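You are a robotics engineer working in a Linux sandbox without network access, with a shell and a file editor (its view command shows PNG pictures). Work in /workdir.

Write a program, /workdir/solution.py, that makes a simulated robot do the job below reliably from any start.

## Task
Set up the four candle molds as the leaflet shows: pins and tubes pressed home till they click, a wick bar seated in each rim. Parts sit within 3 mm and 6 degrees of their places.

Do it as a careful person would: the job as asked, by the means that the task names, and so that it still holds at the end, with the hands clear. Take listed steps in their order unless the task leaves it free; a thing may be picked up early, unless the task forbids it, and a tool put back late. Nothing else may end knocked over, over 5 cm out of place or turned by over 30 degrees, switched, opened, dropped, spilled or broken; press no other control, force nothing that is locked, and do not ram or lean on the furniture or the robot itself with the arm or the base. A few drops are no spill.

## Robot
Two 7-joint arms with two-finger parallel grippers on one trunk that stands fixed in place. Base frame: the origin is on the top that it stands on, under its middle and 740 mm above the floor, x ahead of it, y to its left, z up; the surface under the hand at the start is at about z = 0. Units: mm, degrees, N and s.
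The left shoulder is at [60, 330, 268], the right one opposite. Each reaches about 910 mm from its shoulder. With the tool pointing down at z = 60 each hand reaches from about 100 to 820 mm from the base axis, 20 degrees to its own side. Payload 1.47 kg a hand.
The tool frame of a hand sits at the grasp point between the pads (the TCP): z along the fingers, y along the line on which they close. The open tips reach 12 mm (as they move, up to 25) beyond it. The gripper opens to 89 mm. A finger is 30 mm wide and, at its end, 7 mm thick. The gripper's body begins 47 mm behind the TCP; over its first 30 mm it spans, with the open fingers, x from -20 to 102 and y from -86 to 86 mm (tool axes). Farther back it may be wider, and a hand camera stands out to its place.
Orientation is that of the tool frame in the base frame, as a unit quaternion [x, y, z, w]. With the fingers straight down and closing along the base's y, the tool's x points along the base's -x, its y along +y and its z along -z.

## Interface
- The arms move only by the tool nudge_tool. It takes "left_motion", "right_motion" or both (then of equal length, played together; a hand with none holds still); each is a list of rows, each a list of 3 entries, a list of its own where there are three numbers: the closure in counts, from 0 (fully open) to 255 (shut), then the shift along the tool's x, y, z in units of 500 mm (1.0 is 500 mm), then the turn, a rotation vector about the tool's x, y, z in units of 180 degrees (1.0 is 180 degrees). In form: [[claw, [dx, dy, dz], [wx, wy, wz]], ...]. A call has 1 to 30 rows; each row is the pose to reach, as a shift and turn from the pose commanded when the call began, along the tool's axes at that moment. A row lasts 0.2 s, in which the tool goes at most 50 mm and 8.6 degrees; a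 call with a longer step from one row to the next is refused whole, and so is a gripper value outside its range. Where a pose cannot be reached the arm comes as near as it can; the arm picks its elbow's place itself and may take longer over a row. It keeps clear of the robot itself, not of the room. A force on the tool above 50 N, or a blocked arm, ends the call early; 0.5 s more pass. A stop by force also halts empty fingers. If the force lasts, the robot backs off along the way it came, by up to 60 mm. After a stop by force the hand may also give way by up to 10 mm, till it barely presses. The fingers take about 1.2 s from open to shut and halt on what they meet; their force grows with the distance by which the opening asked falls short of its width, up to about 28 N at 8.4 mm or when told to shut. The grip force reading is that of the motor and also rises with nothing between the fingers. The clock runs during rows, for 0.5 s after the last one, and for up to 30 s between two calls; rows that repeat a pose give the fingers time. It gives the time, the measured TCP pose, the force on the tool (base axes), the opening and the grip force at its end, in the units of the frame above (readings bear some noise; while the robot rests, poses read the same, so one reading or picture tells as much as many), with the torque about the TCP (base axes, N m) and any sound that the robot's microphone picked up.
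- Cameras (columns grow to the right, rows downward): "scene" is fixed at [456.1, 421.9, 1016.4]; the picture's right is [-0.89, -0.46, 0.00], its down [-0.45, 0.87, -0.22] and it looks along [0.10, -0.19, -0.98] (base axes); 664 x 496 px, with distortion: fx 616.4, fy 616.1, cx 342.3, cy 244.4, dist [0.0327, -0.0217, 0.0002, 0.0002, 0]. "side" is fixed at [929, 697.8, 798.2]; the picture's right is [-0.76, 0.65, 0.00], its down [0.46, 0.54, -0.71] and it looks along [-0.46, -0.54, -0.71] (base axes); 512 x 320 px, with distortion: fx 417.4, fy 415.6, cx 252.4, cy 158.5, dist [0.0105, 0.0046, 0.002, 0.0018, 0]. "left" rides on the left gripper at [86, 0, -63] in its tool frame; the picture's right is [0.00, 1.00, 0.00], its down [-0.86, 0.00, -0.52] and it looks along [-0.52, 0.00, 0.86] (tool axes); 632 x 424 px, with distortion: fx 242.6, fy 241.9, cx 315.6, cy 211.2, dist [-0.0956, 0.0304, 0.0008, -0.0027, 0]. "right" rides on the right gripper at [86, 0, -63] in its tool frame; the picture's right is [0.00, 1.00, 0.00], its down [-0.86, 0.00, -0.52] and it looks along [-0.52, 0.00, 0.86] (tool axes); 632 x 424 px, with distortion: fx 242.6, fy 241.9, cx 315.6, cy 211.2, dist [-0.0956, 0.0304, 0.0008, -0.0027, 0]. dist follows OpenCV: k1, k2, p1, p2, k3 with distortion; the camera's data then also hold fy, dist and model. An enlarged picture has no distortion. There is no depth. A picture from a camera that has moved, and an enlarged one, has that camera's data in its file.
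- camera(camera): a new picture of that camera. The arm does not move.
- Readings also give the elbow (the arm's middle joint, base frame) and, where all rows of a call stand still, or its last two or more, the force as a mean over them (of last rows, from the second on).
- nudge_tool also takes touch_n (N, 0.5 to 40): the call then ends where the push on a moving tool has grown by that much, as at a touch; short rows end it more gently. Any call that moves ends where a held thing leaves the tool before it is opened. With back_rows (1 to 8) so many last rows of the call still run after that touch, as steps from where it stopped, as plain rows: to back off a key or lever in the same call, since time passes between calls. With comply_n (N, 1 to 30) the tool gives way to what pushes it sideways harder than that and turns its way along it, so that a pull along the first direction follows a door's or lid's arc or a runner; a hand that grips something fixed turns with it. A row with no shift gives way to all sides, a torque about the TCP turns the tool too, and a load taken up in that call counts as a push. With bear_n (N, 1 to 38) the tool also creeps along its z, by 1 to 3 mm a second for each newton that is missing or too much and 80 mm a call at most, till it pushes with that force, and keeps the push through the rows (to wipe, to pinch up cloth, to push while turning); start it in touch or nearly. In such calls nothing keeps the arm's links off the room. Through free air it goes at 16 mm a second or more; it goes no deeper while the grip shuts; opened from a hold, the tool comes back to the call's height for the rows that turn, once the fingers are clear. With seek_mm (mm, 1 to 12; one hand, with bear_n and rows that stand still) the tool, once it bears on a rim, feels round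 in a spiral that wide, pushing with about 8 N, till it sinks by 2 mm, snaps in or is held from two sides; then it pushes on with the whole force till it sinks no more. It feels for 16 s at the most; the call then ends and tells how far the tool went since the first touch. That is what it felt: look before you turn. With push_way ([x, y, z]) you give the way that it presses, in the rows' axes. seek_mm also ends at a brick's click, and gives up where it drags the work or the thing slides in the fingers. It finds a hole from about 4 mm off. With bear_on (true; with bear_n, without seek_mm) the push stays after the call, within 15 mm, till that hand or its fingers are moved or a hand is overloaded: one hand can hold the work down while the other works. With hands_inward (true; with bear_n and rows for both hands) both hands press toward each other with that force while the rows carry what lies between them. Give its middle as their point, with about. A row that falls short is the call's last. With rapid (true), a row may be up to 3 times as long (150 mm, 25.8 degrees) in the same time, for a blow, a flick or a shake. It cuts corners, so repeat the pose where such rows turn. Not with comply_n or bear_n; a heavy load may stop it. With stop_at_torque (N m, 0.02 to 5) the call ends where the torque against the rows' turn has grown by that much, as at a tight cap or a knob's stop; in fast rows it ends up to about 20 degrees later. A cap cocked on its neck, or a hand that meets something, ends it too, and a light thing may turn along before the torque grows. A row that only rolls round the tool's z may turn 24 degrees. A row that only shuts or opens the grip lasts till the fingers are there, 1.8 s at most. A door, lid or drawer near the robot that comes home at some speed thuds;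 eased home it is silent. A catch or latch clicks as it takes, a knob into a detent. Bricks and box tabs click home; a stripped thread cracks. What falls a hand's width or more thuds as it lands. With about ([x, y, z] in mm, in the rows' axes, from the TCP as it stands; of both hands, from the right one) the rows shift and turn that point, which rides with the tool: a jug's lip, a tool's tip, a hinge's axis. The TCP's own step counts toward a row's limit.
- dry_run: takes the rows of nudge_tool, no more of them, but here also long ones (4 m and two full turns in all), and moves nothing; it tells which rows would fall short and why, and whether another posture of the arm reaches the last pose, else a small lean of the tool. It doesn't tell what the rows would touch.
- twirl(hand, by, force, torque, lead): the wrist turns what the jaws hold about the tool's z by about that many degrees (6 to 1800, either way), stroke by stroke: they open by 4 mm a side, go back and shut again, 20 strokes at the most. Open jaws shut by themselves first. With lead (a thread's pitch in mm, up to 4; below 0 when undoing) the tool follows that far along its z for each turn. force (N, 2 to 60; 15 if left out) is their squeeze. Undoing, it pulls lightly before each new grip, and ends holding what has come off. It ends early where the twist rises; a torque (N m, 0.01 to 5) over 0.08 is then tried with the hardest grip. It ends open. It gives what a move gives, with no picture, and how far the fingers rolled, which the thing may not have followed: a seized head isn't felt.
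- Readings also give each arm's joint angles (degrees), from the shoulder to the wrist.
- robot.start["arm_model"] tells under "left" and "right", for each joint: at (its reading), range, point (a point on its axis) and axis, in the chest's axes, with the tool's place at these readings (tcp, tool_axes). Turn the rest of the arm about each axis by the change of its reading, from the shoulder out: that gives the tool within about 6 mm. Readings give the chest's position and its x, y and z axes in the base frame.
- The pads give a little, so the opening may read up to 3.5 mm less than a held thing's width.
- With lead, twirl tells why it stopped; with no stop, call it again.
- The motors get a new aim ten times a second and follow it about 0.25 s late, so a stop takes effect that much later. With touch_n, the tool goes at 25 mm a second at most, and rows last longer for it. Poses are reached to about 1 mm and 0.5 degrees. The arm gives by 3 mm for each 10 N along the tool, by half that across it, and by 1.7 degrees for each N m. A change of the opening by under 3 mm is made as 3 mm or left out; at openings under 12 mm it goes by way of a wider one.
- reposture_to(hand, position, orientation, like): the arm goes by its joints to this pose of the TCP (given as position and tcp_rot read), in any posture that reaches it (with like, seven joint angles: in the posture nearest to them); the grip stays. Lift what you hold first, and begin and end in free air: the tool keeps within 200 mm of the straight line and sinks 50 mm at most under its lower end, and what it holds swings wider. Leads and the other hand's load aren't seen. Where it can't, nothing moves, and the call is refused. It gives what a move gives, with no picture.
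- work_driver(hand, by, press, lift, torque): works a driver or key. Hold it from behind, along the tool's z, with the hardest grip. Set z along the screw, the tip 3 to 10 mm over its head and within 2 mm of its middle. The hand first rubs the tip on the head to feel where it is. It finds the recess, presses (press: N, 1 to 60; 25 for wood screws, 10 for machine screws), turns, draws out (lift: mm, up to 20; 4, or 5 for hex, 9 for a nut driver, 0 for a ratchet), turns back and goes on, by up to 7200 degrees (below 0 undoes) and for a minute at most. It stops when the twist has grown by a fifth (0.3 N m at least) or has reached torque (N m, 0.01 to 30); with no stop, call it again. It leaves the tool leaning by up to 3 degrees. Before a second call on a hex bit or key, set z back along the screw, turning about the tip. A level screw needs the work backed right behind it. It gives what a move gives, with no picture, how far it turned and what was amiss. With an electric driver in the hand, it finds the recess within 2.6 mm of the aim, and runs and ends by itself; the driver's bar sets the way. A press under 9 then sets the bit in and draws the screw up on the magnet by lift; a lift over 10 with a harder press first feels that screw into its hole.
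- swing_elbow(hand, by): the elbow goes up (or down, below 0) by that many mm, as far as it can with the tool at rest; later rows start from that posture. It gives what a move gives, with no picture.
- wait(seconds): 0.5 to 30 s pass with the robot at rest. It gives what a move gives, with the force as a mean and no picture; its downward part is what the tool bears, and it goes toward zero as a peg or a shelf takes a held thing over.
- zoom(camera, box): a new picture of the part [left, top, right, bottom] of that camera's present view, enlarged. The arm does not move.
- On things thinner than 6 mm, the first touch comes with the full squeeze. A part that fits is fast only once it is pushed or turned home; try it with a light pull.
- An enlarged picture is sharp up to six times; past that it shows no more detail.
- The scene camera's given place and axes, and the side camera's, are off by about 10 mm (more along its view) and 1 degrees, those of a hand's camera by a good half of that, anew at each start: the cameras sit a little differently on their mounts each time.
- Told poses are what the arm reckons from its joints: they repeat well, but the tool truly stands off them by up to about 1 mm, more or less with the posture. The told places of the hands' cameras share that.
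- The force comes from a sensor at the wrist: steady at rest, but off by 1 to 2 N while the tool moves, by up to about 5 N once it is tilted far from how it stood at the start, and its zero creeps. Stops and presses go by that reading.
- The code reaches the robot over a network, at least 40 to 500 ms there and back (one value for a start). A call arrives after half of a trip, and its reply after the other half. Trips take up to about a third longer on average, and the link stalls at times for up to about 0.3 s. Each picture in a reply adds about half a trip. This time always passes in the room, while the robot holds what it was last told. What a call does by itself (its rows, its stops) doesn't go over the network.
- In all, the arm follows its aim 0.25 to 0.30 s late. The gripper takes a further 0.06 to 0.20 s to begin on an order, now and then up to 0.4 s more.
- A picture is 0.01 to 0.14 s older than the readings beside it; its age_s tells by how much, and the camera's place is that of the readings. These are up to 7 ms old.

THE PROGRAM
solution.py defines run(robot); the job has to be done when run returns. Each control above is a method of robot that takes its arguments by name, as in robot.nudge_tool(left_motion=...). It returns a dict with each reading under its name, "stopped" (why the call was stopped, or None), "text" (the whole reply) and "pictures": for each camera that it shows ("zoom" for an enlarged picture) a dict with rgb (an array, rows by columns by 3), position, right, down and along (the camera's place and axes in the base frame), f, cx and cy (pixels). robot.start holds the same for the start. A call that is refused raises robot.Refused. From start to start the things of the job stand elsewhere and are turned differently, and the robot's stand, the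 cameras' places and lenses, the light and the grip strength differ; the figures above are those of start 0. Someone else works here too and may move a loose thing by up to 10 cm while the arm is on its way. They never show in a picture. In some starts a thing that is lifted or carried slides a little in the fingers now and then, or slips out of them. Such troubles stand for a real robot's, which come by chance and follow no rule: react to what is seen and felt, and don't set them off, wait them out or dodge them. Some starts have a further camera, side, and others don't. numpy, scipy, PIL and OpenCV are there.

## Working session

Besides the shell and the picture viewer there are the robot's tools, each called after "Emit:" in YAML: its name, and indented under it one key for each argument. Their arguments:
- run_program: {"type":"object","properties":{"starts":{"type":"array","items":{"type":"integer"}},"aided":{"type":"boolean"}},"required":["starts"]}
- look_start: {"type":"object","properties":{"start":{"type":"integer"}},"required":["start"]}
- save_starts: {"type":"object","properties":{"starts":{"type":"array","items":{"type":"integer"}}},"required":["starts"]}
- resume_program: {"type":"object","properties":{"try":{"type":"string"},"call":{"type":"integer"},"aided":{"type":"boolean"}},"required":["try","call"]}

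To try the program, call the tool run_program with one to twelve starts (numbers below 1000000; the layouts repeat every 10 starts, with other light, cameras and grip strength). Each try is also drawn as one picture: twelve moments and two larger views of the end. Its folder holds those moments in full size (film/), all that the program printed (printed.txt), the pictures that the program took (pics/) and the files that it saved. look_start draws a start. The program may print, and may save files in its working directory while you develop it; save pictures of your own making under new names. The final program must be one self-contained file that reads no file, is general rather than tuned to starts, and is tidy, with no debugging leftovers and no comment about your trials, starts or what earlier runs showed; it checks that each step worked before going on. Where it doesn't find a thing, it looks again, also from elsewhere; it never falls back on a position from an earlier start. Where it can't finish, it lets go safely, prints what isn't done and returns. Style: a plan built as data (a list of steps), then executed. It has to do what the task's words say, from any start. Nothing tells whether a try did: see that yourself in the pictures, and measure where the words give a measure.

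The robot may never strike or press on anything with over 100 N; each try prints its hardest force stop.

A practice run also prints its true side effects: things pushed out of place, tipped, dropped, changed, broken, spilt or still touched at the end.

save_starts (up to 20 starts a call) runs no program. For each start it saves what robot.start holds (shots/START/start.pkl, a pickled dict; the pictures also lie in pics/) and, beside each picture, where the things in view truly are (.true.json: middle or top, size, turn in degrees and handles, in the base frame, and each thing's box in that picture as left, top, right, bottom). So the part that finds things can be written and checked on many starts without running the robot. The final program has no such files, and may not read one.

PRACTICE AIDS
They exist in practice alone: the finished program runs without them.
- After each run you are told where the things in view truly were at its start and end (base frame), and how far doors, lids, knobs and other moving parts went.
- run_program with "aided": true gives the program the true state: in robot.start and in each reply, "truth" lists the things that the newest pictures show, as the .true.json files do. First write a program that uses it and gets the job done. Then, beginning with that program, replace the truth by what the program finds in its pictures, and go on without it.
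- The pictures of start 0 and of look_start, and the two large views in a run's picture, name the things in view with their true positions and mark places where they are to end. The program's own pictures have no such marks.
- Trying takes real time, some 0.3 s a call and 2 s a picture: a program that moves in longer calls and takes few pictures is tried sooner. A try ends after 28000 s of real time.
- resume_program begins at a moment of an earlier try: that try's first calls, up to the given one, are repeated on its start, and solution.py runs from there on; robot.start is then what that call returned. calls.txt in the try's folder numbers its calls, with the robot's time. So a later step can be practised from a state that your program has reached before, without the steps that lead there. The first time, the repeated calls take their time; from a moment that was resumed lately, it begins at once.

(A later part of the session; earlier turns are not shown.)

View /workdir/runs/002_start1/pics/000_scene.png

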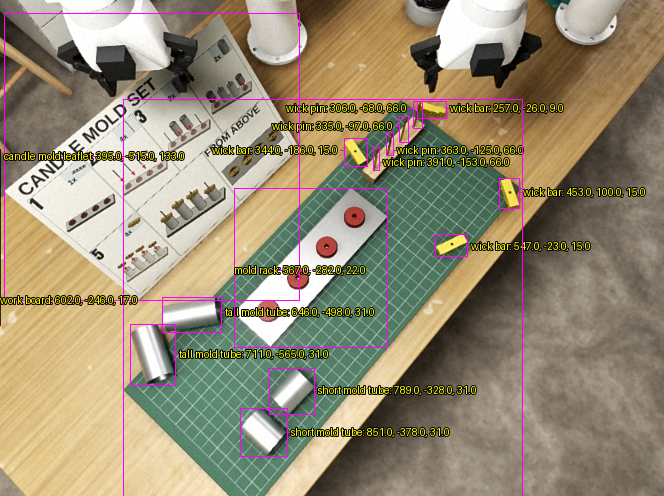

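View /workdir/runs/002_start1/pics/000_side.png

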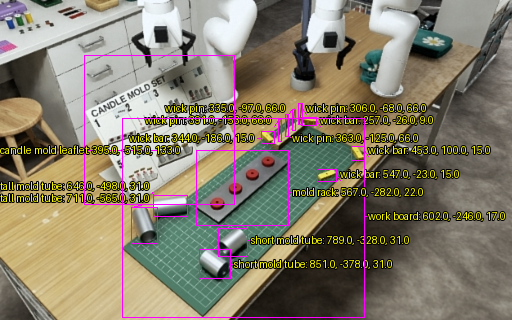

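```bash
cd /workdir; mkdir -p dev; cat > dev/ov.py <<'E'
import pickle, json, numpy as np, cv2, glob
from PIL import Image
ims=[]
for i in range(20):
    s=pickle.load(open(f'shots/{i}/start.pkl','rb'))
    print('==',i, list(s['pictures']), s['left_position'], s['right_position'], s['pictures']['scene']['position'], s['pictures']['scene']['rgb'].shape,s['pictures']['scene']['f'], s['pictures']['left']['rgb'].shape, s['pictures']['left']['f'])
    th={}
    for f in glob.glob(f'shots/{i}/pics/*.true.json'):
        for t in json.load(open(f))['things']:
            th[(t['name'],tuple(t['centre']))]=t
    if i<12:
      for k in sorted(th): 
        t=th[k]; print('   ',t['name'],t['centre'],t['size'],t['yaw'],t['tilt'],t['foot_top_z'])
    ims.append(cv2.resize(s['pictures']['scene']['rgb'],(664,496)))
for k in range(0,20,6):
    a=(ims[k:k+6]+[ims[0]*0]*6)[:6]
    Image.fromarray(np.vstack([np.hstack(a[:3]),np.hstack(a[3:])])).save(f'dev/ov{k}.png')
E
python3 dev/ov.py
```

```text
== 0 ['scene', 'right', 'left', 'side'] [470.4, 435.5, 259.8] [491.2, 3.5, 265.2] [ 456.1  421.9 1016.4] (496, 664, 3) 616.4 (424, 632, 3) 242.6
    candle mold leaflet [544.0, -103.0, 133.0] [420.0, 193.0, 265.0] -174.0 0 [0.0, 265.0]
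    mold rack [550.0, 152.0, 22.0] [320.0, 90.0, 28.0] 180.0 0 [8.0, 36.0]
    short mold tube [487.0, 287.0, 31.0] [47.0, 46.0, 60.0] 106.0 90 [8.0, 54.0]
    short mold tube [708.0, 258.0, 31.0] [47.0, 46.0, 60.0] -167.0 90 [8.0, 54.0]
    tall mold tube [825.0, 187.0, 31.0] [47.0, 46.0, 90.0] 20.0 90 [8.0, 54.0]
    tall mold tube [833.0, 58.0, 31.0] [47.0, 46.0, 90.0] -90.0 90 [8.0, 54.0]
    wick bar [247.0, 325.0, 15.0] [56.0, 18.0, 14.0] 56.0 0 [8.0, 22.0]
    wick bar [283.0, 155.0, 15.0] [56.0, 18.0, 14.0] -155.0 0 [8.0, 22.0]
    wick bar [351.0, 257.0, 15.0] [56.0, 18.0, 14.0] 41.0 0 [8.0, 22.0]
    wick bar [410.0, 373.0, 9.0] [56.0, 18.0, 14.0] -16.0 90 [0.0, 18.0]
    wick pin [215.0, 118.0, 66.0] [4.0, 4.0, 115.0] 180.0 1 [8.0, 123.0]
    wick pin [255.0, 118.0, 66.0] [4.0, 4.0, 115.0] -180.0 1 [8.0, 123.0]
    wick pin [295.0, 118.0, 66.0] [4.0, 4.0, 115.0] 180.0 1 [8.0, 123.0]
    wick pin [335.0, 118.0, 66.0] [4.0, 4.0, 115.0] -180.0 1 [8.0, 123.0]
    work board [550.0, 202.0, 17.0] [760.0, 300.0, 34.0] 180.0 0 [0.0, 34.0]
== 1 ['scene', 'right', 'left', 'side'] [389.7, -38.1, 315.7] [384.4, -482.1, 345.9] [ 855.1 -244.8 1002.7] (496, 664, 3) 561.1 (424, 632, 3) 242.6
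    candle mold leaflet [395.0, -515.0, 133.0] [420.0, 193.0, 265.0] 133.0 0 [0.0, 265.0]
    mold rack [567.0, -282.0, 22.0] [320.0, 90.0, 28.0] 135.0 0 [8.0, 36.0]
    short mold tube [789.0, -328.0, 31.0] [47.0, 46.0, 60.0] 42.0 90 [8.0, 54.0]
    short mold tube [851.0, -378.0, 31.0] [47.0, 46.0, 60.0] 135.0 90 [8.0, 54.0]
    tall mold tube [646.0, -498.0, 31.0] [47.0, 46.0, 90.0] 6.0 90 [8.0, 54.0]
    tall mold tube [711.0, -565.0, 31.0] [47.0, 46.0, 90.0] -70.0 90 [8.0, 54.0]
    wick bar [257.0, -26.0, 9.0] [56.0, 18.0, 14.0] -114.0 90 [0.0, 18.0]
    wick bar [344.0, -186.0, 15.0] [56.0, 18.0, 14.0] -153.0 0 [8.0, 22.0]
    wick bar [453.0, 100.0, 15.0] [56.0, 18.0, 14.0] 9.0 0 [8.0, 22.0]
    wick bar [547.0, -23.0, 15.0] [56.0, 18.0, 14.0] 112.0 0 [8.0, 22.0]
    wick pin [306.0, -68.0, 66.0] [4.0, 4.0, 115.0] 135.0 1 [8.0, 123.0]
    wick pin [335.0, -97.0, 66.0] [4.0, 4.0, 115.0] 135.0 1 [8.0, 123.0]
    wick pin [363.0, -125.0, 66.0] [4.0, 4.0, 115.0] 135.0 1 [8.0, 123.0]
    wick pin [391.0, -153.0, 66.0] [4.0, 4.0, 115.0] 135.0 1 [8.0, 123.0]
    work board [602.0, -246.0, 17.0] [760.0, 300.0, 34.0] 135.0 0 [0.0, 34.0]
== 2 ['scene', 'right', 'left', 'side'] [390.3, -32.7, 323.6] [665.0, -329.9, 215.9] [ 945.  -173.6 1375.9] (496, 664, 3) 678.7 (424, 632, 3) 242.6
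    candle mold leaflet [277.0, -524.0, 133.0] [420.0, 193.0, 265.0] 144.0 0 [0.0, 265.0]
    mold rack [461.0, -317.0, 22.0] [320.0, 90.0, 28.0] 135.0 0 [8.0, 36.0]
    short mold tube [573.0, -495.0, 31.0] [47.0, 46.0, 60.0] -42.0 90 [8.0, 54.0]
    short mold tube [864.0, -472.0, 28.0] [47.0, 46.0, 60.0] -127.0 79 [0.0, 57.0]
    tall mold tube [648.0, -419.0, 31.0] [47.0, 46.0, 90.0] 35.0 90 [8.0, 54.0]
    tall mold tube [766.0, -371.0, 31.0] [47.0, 46.0, 90.0] -110.0 90 [8.0, 54.0]
    wick bar [315.0, 96.0, 9.0] [56.0, 18.0, 14.0] 66.0 8 [-1.0, 18.0]
    wick bar [330.0, -15.0, 15.0] [56.0, 18.0, 14.0] -20.0 0 [8.0, 22.0]
    wick bar [520.0, -88.0, 14.0] [56.0, 18.0, 14.0] -122.0 23 [-4.0, 32.0]
    wick bar [544.0, -284.0, 15.0] [56.0, 18.0, 14.0] 155.0 0 [8.0, 22.0]
    wick pin [200.0, -104.0, 66.0] [4.0, 4.0, 115.0] 135.0 1 [8.0, 123.0]
    wick pin [229.0, -132.0, 66.0] [4.0, 4.0, 115.0] 135.0 1 [8.0, 123.0]
    wick pin [257.0, -160.0, 66.0] [4.0, 4.0, 115.0] 135.0 1 [8.0, 123.0]
    wick pin [285.0, -188.0, 66.0] [4.0, 4.0, 115.0] 135.0 1 [8.0, 123.0]
    work board [496.0, -281.0, 17.0] [760.0, 300.0, 34.0] 135.0 0 [0.0, 34.0]
== 3 ['scene', 'right', 'left', 'side'] [461.5, -36.7, 229.9] [392.6, -506.9, 272.9] [ 738.4 -115.5 1019.2] (496, 664, 3) 478.9 (424, 632, 3) 242.6
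    candle mold leaflet [408.0, -528.0, 133.0] [420.0, 193.0, 265.0] 146.0 0 [0.0, 265.0]
    mold rack [567.0, -282.0, 22.0] [320.0, 90.0, 28.0] 135.0 0 [8.0, 36.0]
    short mold tube [816.0, -424.0, 31.0] [47.0, 46.0, 60.0] -35.0 90 [8.0, 54.0]
    short mold tube [832.0, -265.0, 31.0] [47.0, 46.0, 60.0] 149.0 90 [8.0, 54.0]
    tall mold tube [718.0, -551.0, 31.0] [47.0, 46.0, 90.0] 178.0 90 [8.0, 54.0]
    tall mold tube [919.0, -318.0, 28.0] [47.0, 46.0, 90.0] -70.0 82 [-3.0, 58.0]
    wick bar [344.0, -196.0, 15.0] [56.0, 18.0, 14.0] 157.0 0 [8.0, 22.0]
    wick bar [385.0, -98.0, 15.0] [56.0, 18.0, 14.0] 132.0 0 [8.0, 22.0]
    wick bar [433.0, -262.0, 15.0] [56.0, 18.0, 14.0] 133.0 0 [8.0, 22.0]
    wick bar [641.0, -151.0, 15.0] [56.0, 18.0, 14.0] -88.0 0 [8.0, 22.0]
    wick pin [306.0, -68.0, 66.0] [4.0, 4.0, 115.0] 135.0 1 [8.0, 123.0]
    wick pin [335.0, -97.0, 66.0] [4.0, 4.0, 115.0] 135.0 1 [8.0, 123.0]
    wick pin [363.0, -125.0, 66.0] [4.0, 4.0, 115.0] 135.0 1 [8.0, 123.0]
    wick pin [391.0, -153.0, 66.0] [4.0, 4.0, 115.0] 135.0 1 [8.0, 123.0]
    work board [602.0, -246.0, 17.0] [760.0, 300.0, 34.0] 135.0 0 [0.0, 34.0]
== 4 ['scene', 'right', 'left', 'side'] [459.3, -57.0, 229.3] [428.0, -489.3, 297.0] [ 904.8 -352.4 1014.7] (496, 664, 3) 419.6 (424, 632, 3) 242.6
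    candle mold leaflet [294.0, -555.0, 133.0] [420.0, 193.0, 265.0] 122.0 0 [0.0, 265.0]
    mold rack [496.0, -352.0, 22.0] [320.0, 90.0, 28.0] 135.0 0 [8.0, 36.0]
    short mold tube [702.0, -414.0, 31.0] [47.0, 46.0, 60.0] 50.0 90 [8.0, 54.0]
    short mold tube [727.0, -622.0, 31.0] [47.0, 46.0, 60.0] 113.0 90 [8.0, 54.0]
    tall mold tube [654.0, -306.0, 31.0] [47.0, 46.0, 90.0] -158.0 90 [8.0, 54.0]
    tall mold tube [791.0, -337.0, 28.0] [47.0, 46.0, 90.0] 144.0 99 [-2.0, 58.0]
    wick bar [180.0, -159.0, 15.0] [56.0, 18.0, 14.0] -161.0 0 [8.0, 22.0]
    wick bar [325.0, -112.0, 15.0] [56.0, 18.0, 14.0] 60.0 0 [8.0, 22.0]
    wick bar [538.0, -93.0, 12.0] [56.0, 18.0, 14.0] 23.0 16 [-3.0, 27.0]
    wick bar [578.0, -200.0, 15.0] [56.0, 18.0, 14.0] 170.0 0 [8.0, 22.0]
    wick pin [236.0, -139.0, 66.0] [4.0, 4.0, 115.0] 135.0 1 [8.0, 123.0]
    wick pin [264.0, -167.0, 66.0] [4.0, 4.0, 115.0] 135.0 1 [8.0, 123.0]
    wick pin [292.0, -196.0, 66.0] [4.0, 4.0, 115.0] 135.0 1 [8.0, 123.0]
    wick pin [320.0, -224.0, 66.0] [4.0, 4.0, 115.0] 135.0 1 [8.0, 123.0]
    work board [532.0, -317.0, 17.0] [760.0, 300.0, 34.0] 135.0 0 [0.0, 34.0]
== 5 ['scene', 'right', 'left', 'side'] [385.1, 72.8, 346.8] [450.9, -401.6, 253.3] [ 941.1 -255.7 1042.3] (496, 664, 3) 490.9 (424, 632, 3) 242.6
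    candle mold leaflet [377.0, -446.0, 133.0] [420.0, 193.0, 265.0] 132.0 0 [0.0, 265.0]
    mold rack [602.0, -317.0, 22.0] [320.0, 90.0, 28.0] 135.0 0 [8.0, 36.0]
    short mold tube [857.0, -451.0, 31.0] [47.0, 46.0, 60.0] 155.0 90 [8.0, 54.0]
    short mold tube [915.0, -365.0, 31.0] [47.0, 46.0, 60.0] -169.0 90 [8.0, 54.0]
    tall mold tube [733.0, -229.0, 31.0] [47.0, 46.0, 90.0] 78.0 90 [8.0, 54.0]
    tall mold tube [736.0, -551.0, 31.0] [47.0, 46.0, 90.0] 179.0 90 [8.0, 54.0]
    wick bar [283.0, -112.0, 15.0] [56.0, 18.0, 14.0] -113.0 0 [8.0, 22.0]
    wick bar [451.0, 98.0, 9.0] [56.0, 18.0, 14.0] 120.0 7 [-1.0, 19.0]
    wick bar [591.0, -184.0, 15.0] [56.0, 18.0, 14.0] 94.0 0 [8.0, 22.0]
    wick bar [605.0, -55.0, 15.0] [56.0, 18.0, 14.0] -80.0 0 [8.0, 22.0]
    wick pin [342.0, -104.0, 66.0] [4.0, 4.0, 115.0] 135.0 1 [8.0, 123.0]
    wick pin [370.0, -132.0, 66.0] [4.0, 4.0, 115.0] 135.0 1 [8.0, 123.0]
    wick pin [398.0, -160.0, 66.0] [4.0, 4.0, 115.0] 135.0 1 [8.0, 123.0]
    wick pin [427.0, -189.0, 66.0] [4.0, 4.0, 115.0] 135.0 1 [8.0, 123.0]
    work board [638.0, -282.0, 17.0] [760.0, 300.0, 34.0] 135.0 0 [0.0, 34.0]
== 6 ['scene', 'right', 'left', 'side'] [355.3, 296.5, 353.2] [524.6, -22.6, 281.8] [ 691.8  429.  1051.9] (496, 664, 3) 454.8 (424, 632, 3) 242.6
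    candle mold leaflet [493.0, -131.0, 133.0] [420.0, 193.0, 265.0] 176.0 0 [0.0, 265.0]
    mold rack [550.0, 152.0, 22.0] [320.0, 90.0, 28.0] 180.0 0 [8.0, 36.0]
    short mold tube [798.0, 76.0, 31.0] [47.0, 46.0, 60.0] -152.0 90 [8.0, 54.0]
    short mold tube [902.0, 149.0, 31.0] [47.0, 46.0, 60.0] -145.0 90 [8.0, 54.0]
    tall mold tube [652.0, 308.0, 31.0] [47.0, 46.0, 90.0] -136.0 90 [8.0, 54.0]
    tall mold tube [759.0, 334.0, 31.0] [47.0, 46.0, 90.0] 153.0 90 [8.0, 54.0]
    wick bar [152.0, 246.0, 9.0] [56.0, 18.0, 14.0] 54.0 6 [-1.0, 19.0]
    wick bar [249.0, 144.0, 15.0] [56.0, 18.0, 14.0] 179.0 0 [8.0, 22.0]
    wick bar [500.0, 78.0, 15.0] [56.0, 18.0, 14.0] 163.0 0 [8.0, 22.0]
    wick bar [572.0, 254.0, 15.0] [56.0, 18.0, 14.0] -31.0 0 [8.0, 22.0]
    wick pin [215.0, 118.0, 66.0] [4.0, 4.0, 115.0] -180.0 1 [8.0, 123.0]
    wick pin [255.0, 118.0, 66.0] [4.0, 4.0, 115.0] -180.0 1 [8.0, 123.0]
    wick pin [295.0, 118.0, 66.0] [4.0, 4.0, 115.0] -180.0 1 [8.0, 123.0]
    wick pin [335.0, 118.0, 66.0] [4.0, 4.0, 115.0] -180.0 1 [8.0, 123.0]
    work board [550.0, 202.0, 17.0] [760.0, 300.0, 34.0] 180.0 0 [0.0, 34.0]
== 7 ['scene', 'right', 'left', 'side'] [483.8, 99.2, 267.9] [377.3, -268.2, 356.9] [ 887.4  -28.6 1072.3] (496, 664, 3) 549.8 (424, 632, 3) 242.6
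    candle mold leaflet [455.0, -492.0, 133.0] [420.0, 193.0, 265.0] 133.0 0 [0.0, 265.0]
    mold rack [567.0, -282.0, 22.0] [320.0, 90.0, 28.0] 135.0 0 [8.0, 36.0]
    short mold tube [836.0, -451.0, 31.0] [47.0, 46.0, 60.0] -158.0 90 [8.0, 54.0]
    short mold tube [930.0, -372.0, 31.0] [47.0, 46.0, 60.0] -38.0 90 [8.0, 54.0]
    tall mold tube [648.0, -232.0, 31.0] [47.0, 46.0, 90.0] 13.0 90 [8.0, 54.0]
    tall mold tube [761.0, -575.0, 31.0] [47.0, 46.0, 90.0] 112.0 90 [8.0, 54.0]
    wick bar [346.0, -197.0, 15.0] [56.0, 18.0, 14.0] 177.0 0 [8.0, 22.0]
    wick bar [418.0, -26.0, 15.0] [56.0, 18.0, 14.0] -65.0 0 [8.0, 22.0]
    wick bar [423.0, -110.0, 15.0] [56.0, 18.0, 14.0] -110.0 0 [8.0, 22.0]
    wick bar [639.0, -56.0, 12.0] [56.0, 18.0, 14.0] 83.0 18 [-3.0, 27.0]
    wick pin [306.0, -68.0, 66.0] [4.0, 4.0, 115.0] 135.0 1 [8.0, 123.0]
    wick pin [335.0, -97.0, 66.0] [4.0, 4.0, 115.0] 135.0 1 [8.0, 123.0]
    wick pin [363.0, -125.0, 66.0] [4.0, 4.0, 115.0] 135.0 1 [8.0, 123.0]
    wick pin [391.0, -153.0, 66.0] [4.0, 4.0, 115.0] 135.0 1 [8.0, 123.0]
    work board [602.0, -246.0, 17.0] [760.0, 300.0, 34.0] 135.0 0 [0.0, 34.0]
== 8 ['scene', 'right', 'left', 'side'] [498.1, 90.1, 274.9] [339.5, -195.0, 350.1] [ 805.7   40.  1072. ] (496, 664, 3) 444.9 (424, 632, 3) 242.6
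    candle mold leaflet [419.0, -472.0, 133.0] [420.0, 193.0, 265.0] 140.0 0 [0.0, 265.0]
    mold rack [602.0, -246.0, 22.0] [320.0, 90.0, 28.0] 135.0 0 [8.0, 36.0]
    short mold tube [733.0, -506.0, 31.0] [47.0, 46.0, 60.0] 156.0 90 [8.0, 54.0]
    short mold tube [742.0, -231.0, 31.0] [47.0, 46.0, 60.0] 96.0 90 [8.0, 54.0]
    tall mold tube [851.0, -427.0, 31.0] [47.0, 46.0, 90.0] -167.0 90 [8.0, 54.0]
    tall mold tube [938.0, -335.0, 31.0] [47.0, 46.0, 90.0] -129.0 90 [8.0, 54.0]
    wick bar [414.0, -214.0, 12.0] [56.0, 18.0, 14.0] 41.0 18 [-4.0, 27.0]
    wick bar [509.0, 120.0, 15.0] [56.0, 18.0, 14.0] -11.0 0 [8.0, 22.0]
    wick bar [639.0, -110.0, 15.0] [56.0, 18.0, 14.0] 139.0 0 [8.0, 22.0]
    wick bar [692.0, -59.0, 15.0] [56.0, 18.0, 14.0] 174.0 0 [8.0, 22.0]
    wick pin [342.0, -33.0, 66.0] [4.0, 4.0, 115.0] 135.0 1 [8.0, 123.0]
    wick pin [370.0, -61.0, 66.0] [4.0, 4.0, 115.0] 135.0 1 [8.0, 123.0]
    wick pin [398.0, -90.0, 66.0] [4.0, 4.0, 115.0] 135.0 1 [8.0, 123.0]
    wick pin [427.0, -118.0, 66.0] [4.0, 4.0, 115.0] 135.0 1 [8.0, 123.0]
    work board [638.0, -211.0, 17.0] [760.0, 300.0, 34.0] 135.0 0 [0.0, 34.0]
== 9 ['scene', 'right', 'left', 'side'] [455.6, 81.3, 271.4] [439.6, -227.1, 292.9] [ 713.4    2.7 1048.7] (496, 664, 3) 431.6 (424, 632, 3) 242.6
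    candle mold leaflet [453.0, -483.0, 133.0] [420.0, 193.0, 265.0] 133.0 0 [0.0, 265.0]
    mold rack [567.0, -211.0, 22.0] [320.0, 90.0, 28.0] 135.0 0 [8.0, 36.0]
    short mold tube [722.0, -190.0, 31.0] [47.0, 46.0, 60.0] 24.0 90 [8.0, 54.0]
    short mold tube [931.0, -398.0, 29.0] [47.0, 46.0, 60.0] 61.0 103 [-1.0, 60.0]
    tall mold tube [604.0, -399.0, 30.0] [47.0, 46.0, 90.0] -41.0 99 [0.0, 60.0]
    tall mold tube [837.0, -229.0, 31.0] [47.0, 46.0, 90.0] 77.0 90 [8.0, 54.0]
    wick bar [346.0, -1.0, 15.0] [56.0, 18.0, 14.0] -42.0 0 [8.0, 22.0]
    wick bar [517.0, -322.0, 11.0] [56.0, 18.0, 14.0] 105.0 34 [-1.0, 23.0]
    wick bar [570.0, 94.0, 7.0] [56.0, 18.0, 14.0] -37.0 0 [0.0, 14.0]
    wick bar [585.0, -16.0, 15.0] [56.0, 18.0, 14.0] -68.0 0 [8.0, 22.0]
    wick pin [306.0, 2.0, 66.0] [4.0, 4.0, 115.0] 135.0 1 [8.0, 123.0]
    wick pin [334.0, -26.0, 66.0] [4.0, 4.0, 115.0] 135.0 1 [8.0, 123.0]
    wick pin [363.0, -54.0, 66.0] [4.0, 4.0, 115.0] 135.0 1 [8.0, 123.0]
    wick pin [391.0, -82.0, 66.0] [4.0, 4.0, 115.0] 135.0 1 [8.0, 123.0]
    work board [602.0, -175.0, 17.0] [760.0, 300.0, 34.0] 135.0 0 [0.0, 34.0]
== 10 ['scene', 'right', 'left', 'side'] [404.9, 377.3, 308.7] [462.4, 11.2, 276.7] [798.1 444.6 976.5] (496, 664, 3) 503.4 (424, 632, 3) 242.6
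    candle mold leaflet [544.0, -103.0, 133.0] [420.0, 193.0, 265.0] -174.0 0 [0.0, 265.0]
    mold rack [550.0, 152.0, 22.0] [320.0, 90.0, 28.0] -180.0 0 [8.0, 36.0]
    short mold tube [487.0, 287.0, 31.0] [47.0, 46.0, 60.0] 107.0 90 [8.0, 54.0]
    short mold tube [708.0, 258.0, 31.0] [47.0, 46.0, 60.0] -167.0 90 [8.0, 54.0]
    tall mold tube [825.0, 187.0, 31.0] [47.0, 46.0, 90.0] 20.0 90 [8.0, 54.0]
    tall mold tube [833.0, 58.0, 31.0] [47.0, 46.0, 90.0] -90.0 90 [8.0, 54.0]
    wick bar [247.0, 325.0, 15.0] [56.0, 18.0, 14.0] 56.0 0 [8.0, 22.0]
    wick bar [283.0, 155.0, 15.0] [56.0, 18.0, 14.0] -154.0 0 [8.0, 22.0]
    wick bar [351.0, 257.0, 15.0] [56.0, 18.0, 14.0] 41.0 0 [8.0, 22.0]
    wick bar [410.0, 373.0, 9.0] [56.0, 18.0, 14.0] -16.0 90 [0.0, 18.0]
    wick pin [215.0, 118.0, 66.0] [4.0, 4.0, 115.0] -180.0 1 [8.0, 123.0]
    wick pin [255.0, 118.0, 66.0] [4.0, 4.0, 115.0] -180.0 1 [8.0, 123.0]
    wick pin [295.0, 118.0, 66.0] [4.0, 4.0, 115.0] -180.0 1 [8.0, 123.0]
    wick pin [335.0, 118.0, 66.0] [4.0, 4.0, 115.0] -180.0 1 [8.0, 123.0]
    work board [550.0, 202.0, 17.0] [760.0, 300.0, 34.0] -180.0 0 [0.0, 34.0]
== 11 ['scene', 'right', 'left', 'side'] [461.8, -31.2, 306.3] [409.8, -428.1, 273.3] [ 761.8 -250.7 1035.4] (496, 664, 3) 513.1 (424, 632, 3) 242.6
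    candle mold leaflet [395.0, -515.0, 133.0] [420.0, 193.0, 265.0] 133.0 0 [0.0, 265.0]
    mold rack [567.0, -282.0, 22.0] [320.0, 90.0, 28.0] 135.0 0 [8.0, 36.0]
    short mold tube [789.0, -328.0, 31.0] [47.0, 46.0, 60.0] 42.0 90 [8.0, 54.0]
    short mold tube [851.0, -378.0, 31.0] [47.0, 46.0, 60.0] 135.0 90 [8.0, 54.0]
    tall mold tube [646.0, -498.0, 31.0] [47.0, 46.0, 90.0] 6.0 90 [8.0, 54.0]
    tall mold tube [711.0, -565.0, 31.0] [47.0, 46.0, 90.0] -70.0 90 [8.0, 54.0]
    wick bar [257.0, -26.0, 9.0] [56.0, 18.0, 14.0] -114.0 90 [0.0, 18.0]
    wick bar [344.0, -186.0, 15.0] [56.0, 18.0, 14.0] -153.0 0 [8.0, 22.0]
    wick bar [453.0, 100.0, 15.0] [56.0, 18.0, 14.0] 9.0 0 [8.0, 22.0]
    wick bar [547.0, -23.0, 15.0] [56.0, 18.0, 14.0] 112.0 0 [8.0, 22.0]
    wick pin [306.0, -68.0, 66.0] [4.0, 4.0, 115.0] 135.0 1 [8.0, 123.0]
    wick pin [335.0, -97.0, 66.0] [4.0, 4.0, 115.0] 135.0 1 [8.0, 123.0]
    wick pin [363.0, -125.0, 66.0] [4.0, 4.0, 115.0] 135.0 1 [8.0, 123.0]
    wick pin [391.0, -153.0, 66.0] [4.0, 4.0, 115.0] 135.0 1 [8.0, 123.0]
    work board [602.0, -246.0, 17.0] [760.0, 300.0, 34.0] 135.0 0 [0.0, 34.0]
== 12 ['scene', 'right', 'left', 'side'] [462.4, -21.4, 354.5] [665.0, -330.7, 216.7] [ 493.6 -440.5 1421.7] (496, 664, 3) 678.7 (424, 632, 3) 242.6
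== 13 ['scene', 'right', 'left', 'side'] [462.0, -22.8, 320.5] [389.1, -509.1, 277.7] [ 803.8 -175.2 1012. ] (496, 664, 3) 531.2 (424, 632, 3) 242.6
== 14 ['scene', 'right', 'left', 'side'] [390.4, -31.6, 310.3] [443.7, -434.3, 276.2] [ 674.  -113.8 1060.5] (496, 664, 3) 501.5 (424, 632, 3) 242.6
== 15 ['scene', 'right', 'left', 'side'] [379.5, 95.9, 308.0] [444.3, -392.2, 322.1] [ 884.6 -140.1 1068.9] (496, 664, 3) 563.7 (424, 632, 3) 242.6
== 16 ['scene', 'right', 'left', 'side'] [426.4, 400.6, 269.2] [521.3, 11.1, 252.7] [ 444.2  471.8 1053.1] (496, 664, 3) 612.6 (424, 632, 3) 242.6
== 17 ['scene', 'right', 'left', 'side'] [382.1, 88.7, 305.7] [364.8, -284.8, 331.4] [ 965.9 -125.3 1075. ] (496, 664, 3) 611.9 (424, 632, 3) 242.6
== 18 ['scene', 'right', 'left', 'side'] [390.2, 41.7, 306.7] [395.4, -242.0, 308.2] [ 707.3  195.1 1029.3] (496, 664, 3) 437.9 (424, 632, 3) 242.6
== 19 ['scene', 'right', 'left', 'side'] [378.4, 99.6, 327.8] [414.2, -208.0, 316.2] [ 694.   131.8 1011.6] (496, 664, 3) 425.7 (424, 632, 3) 242.6
```

View /workdir/dev/ov0.png

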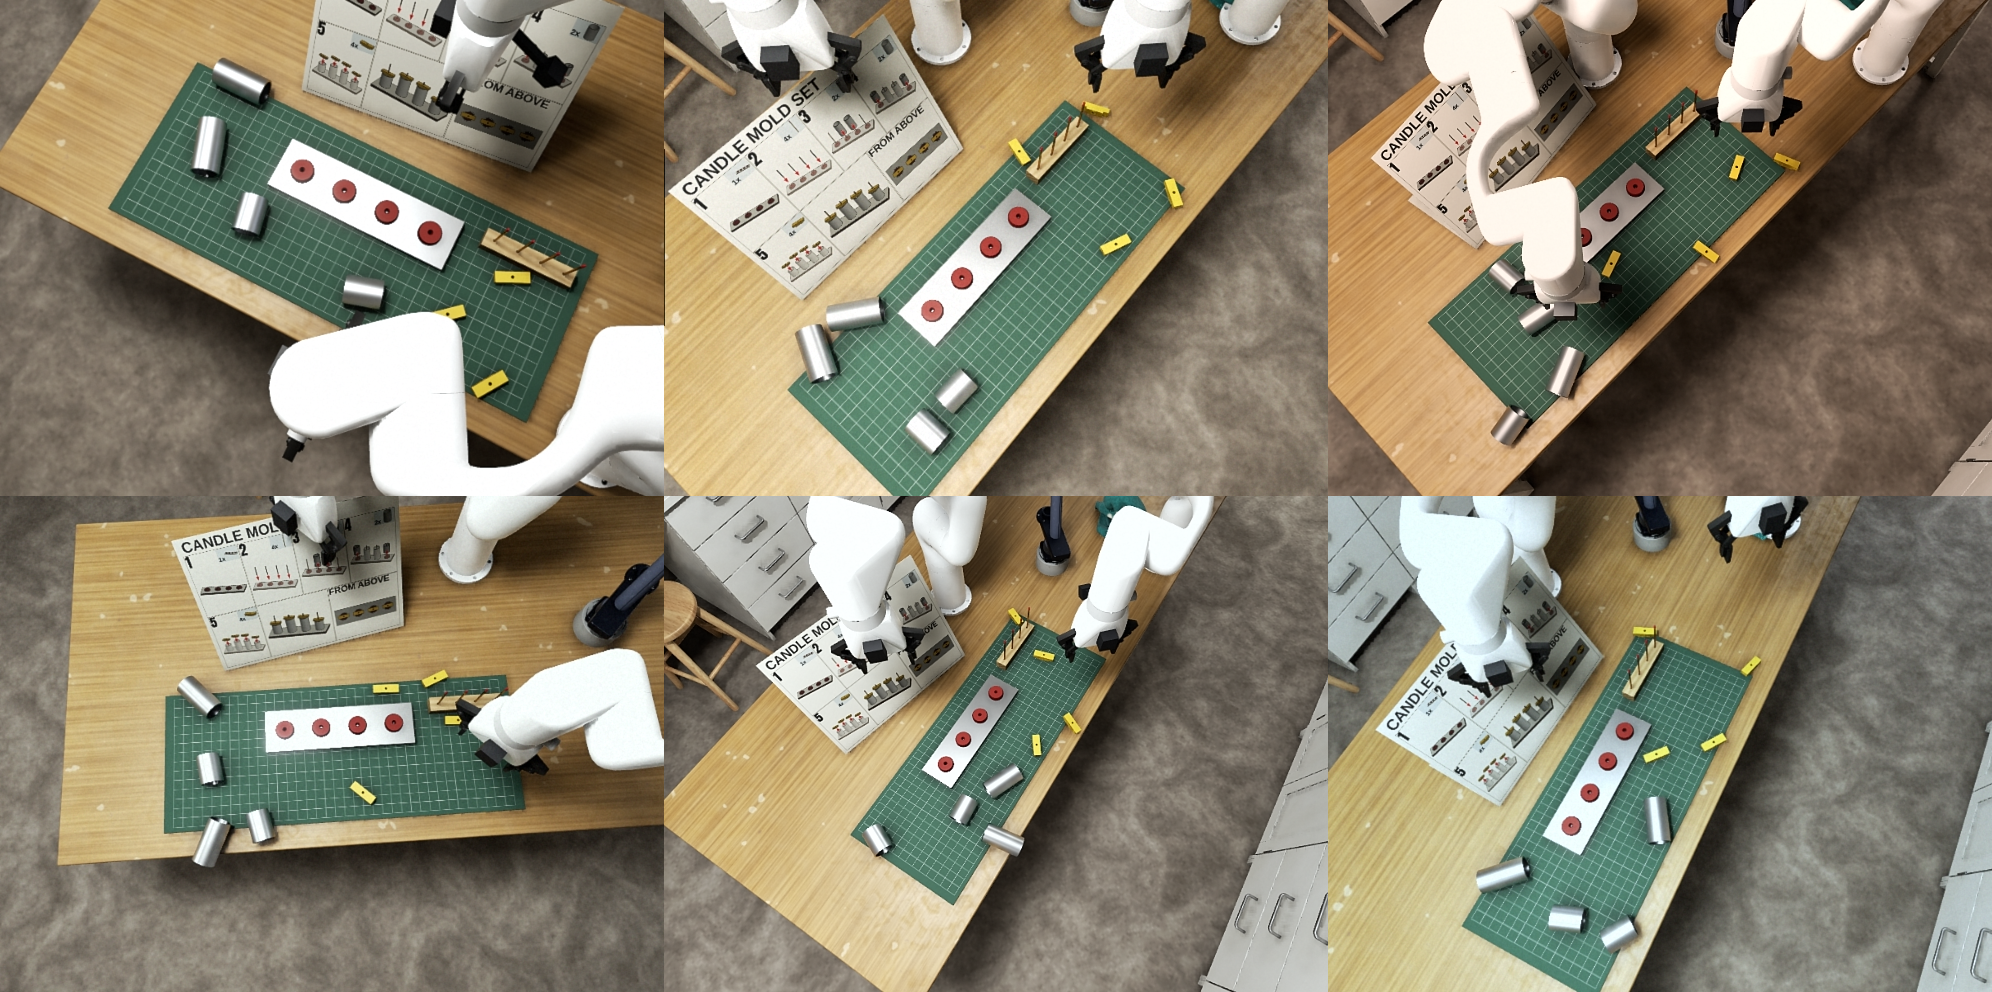

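View /workdir/dev/ov6.png

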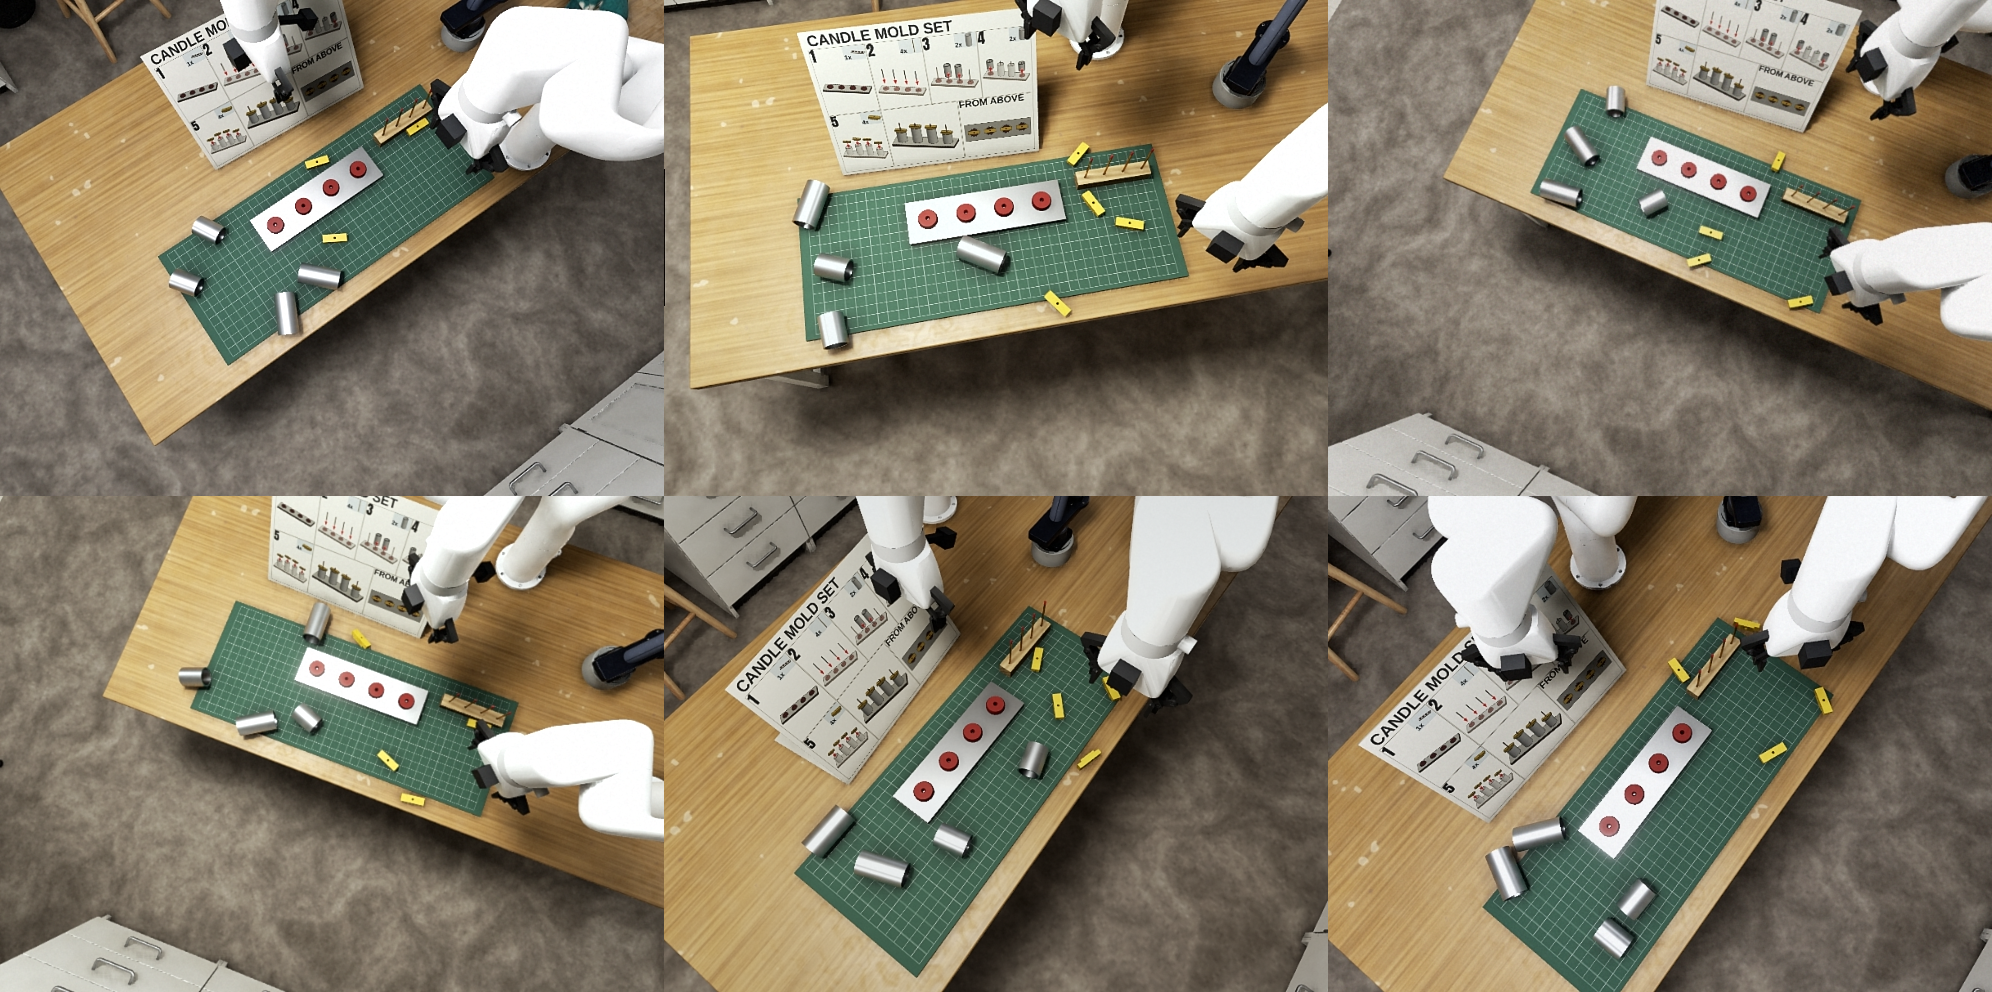

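```bash
cd /workdir; cat > solution.py <<'E'
import numpy as np, cv2, pickle
def proj(p,P):
    d=np.asarray(P,float)-p['position']
    return np.array([p['cx']+p['f']*(d@p['right'])/(d@p['along']), p['cy']+p['f']*(d@p['down'])/(d@p['along'])])
def run(robot):
    s=robot.start
    print(s.keys()); print(s['truth'])
    tr=s['truth']
    for t in tr:
        if 'leaflet' in t['name']:
            for cam in ['scene','side']:
                p=s['pictures'][cam]
                c=proj(p,t['centre']); d=np.linalg.norm(np.array(t['centre'])-p['position'])
                r=240*p['f']/d
                H,W=p['rgb'].shape[:2]
                box=[int(max(0,c[0]-r)),int(max(0,c[1]-r*.75)),int(min(W,c[0]+r)),int(min(H,c[1]+r*.75))]
                z=robot.zoom(camera=cam,box=box)
                print(box,z['text'],{k:(v.shape if k=='rgb' else v) for k,v in z['pictures']['zoom'].items()})
            break
E
```

```text
(no output)
```

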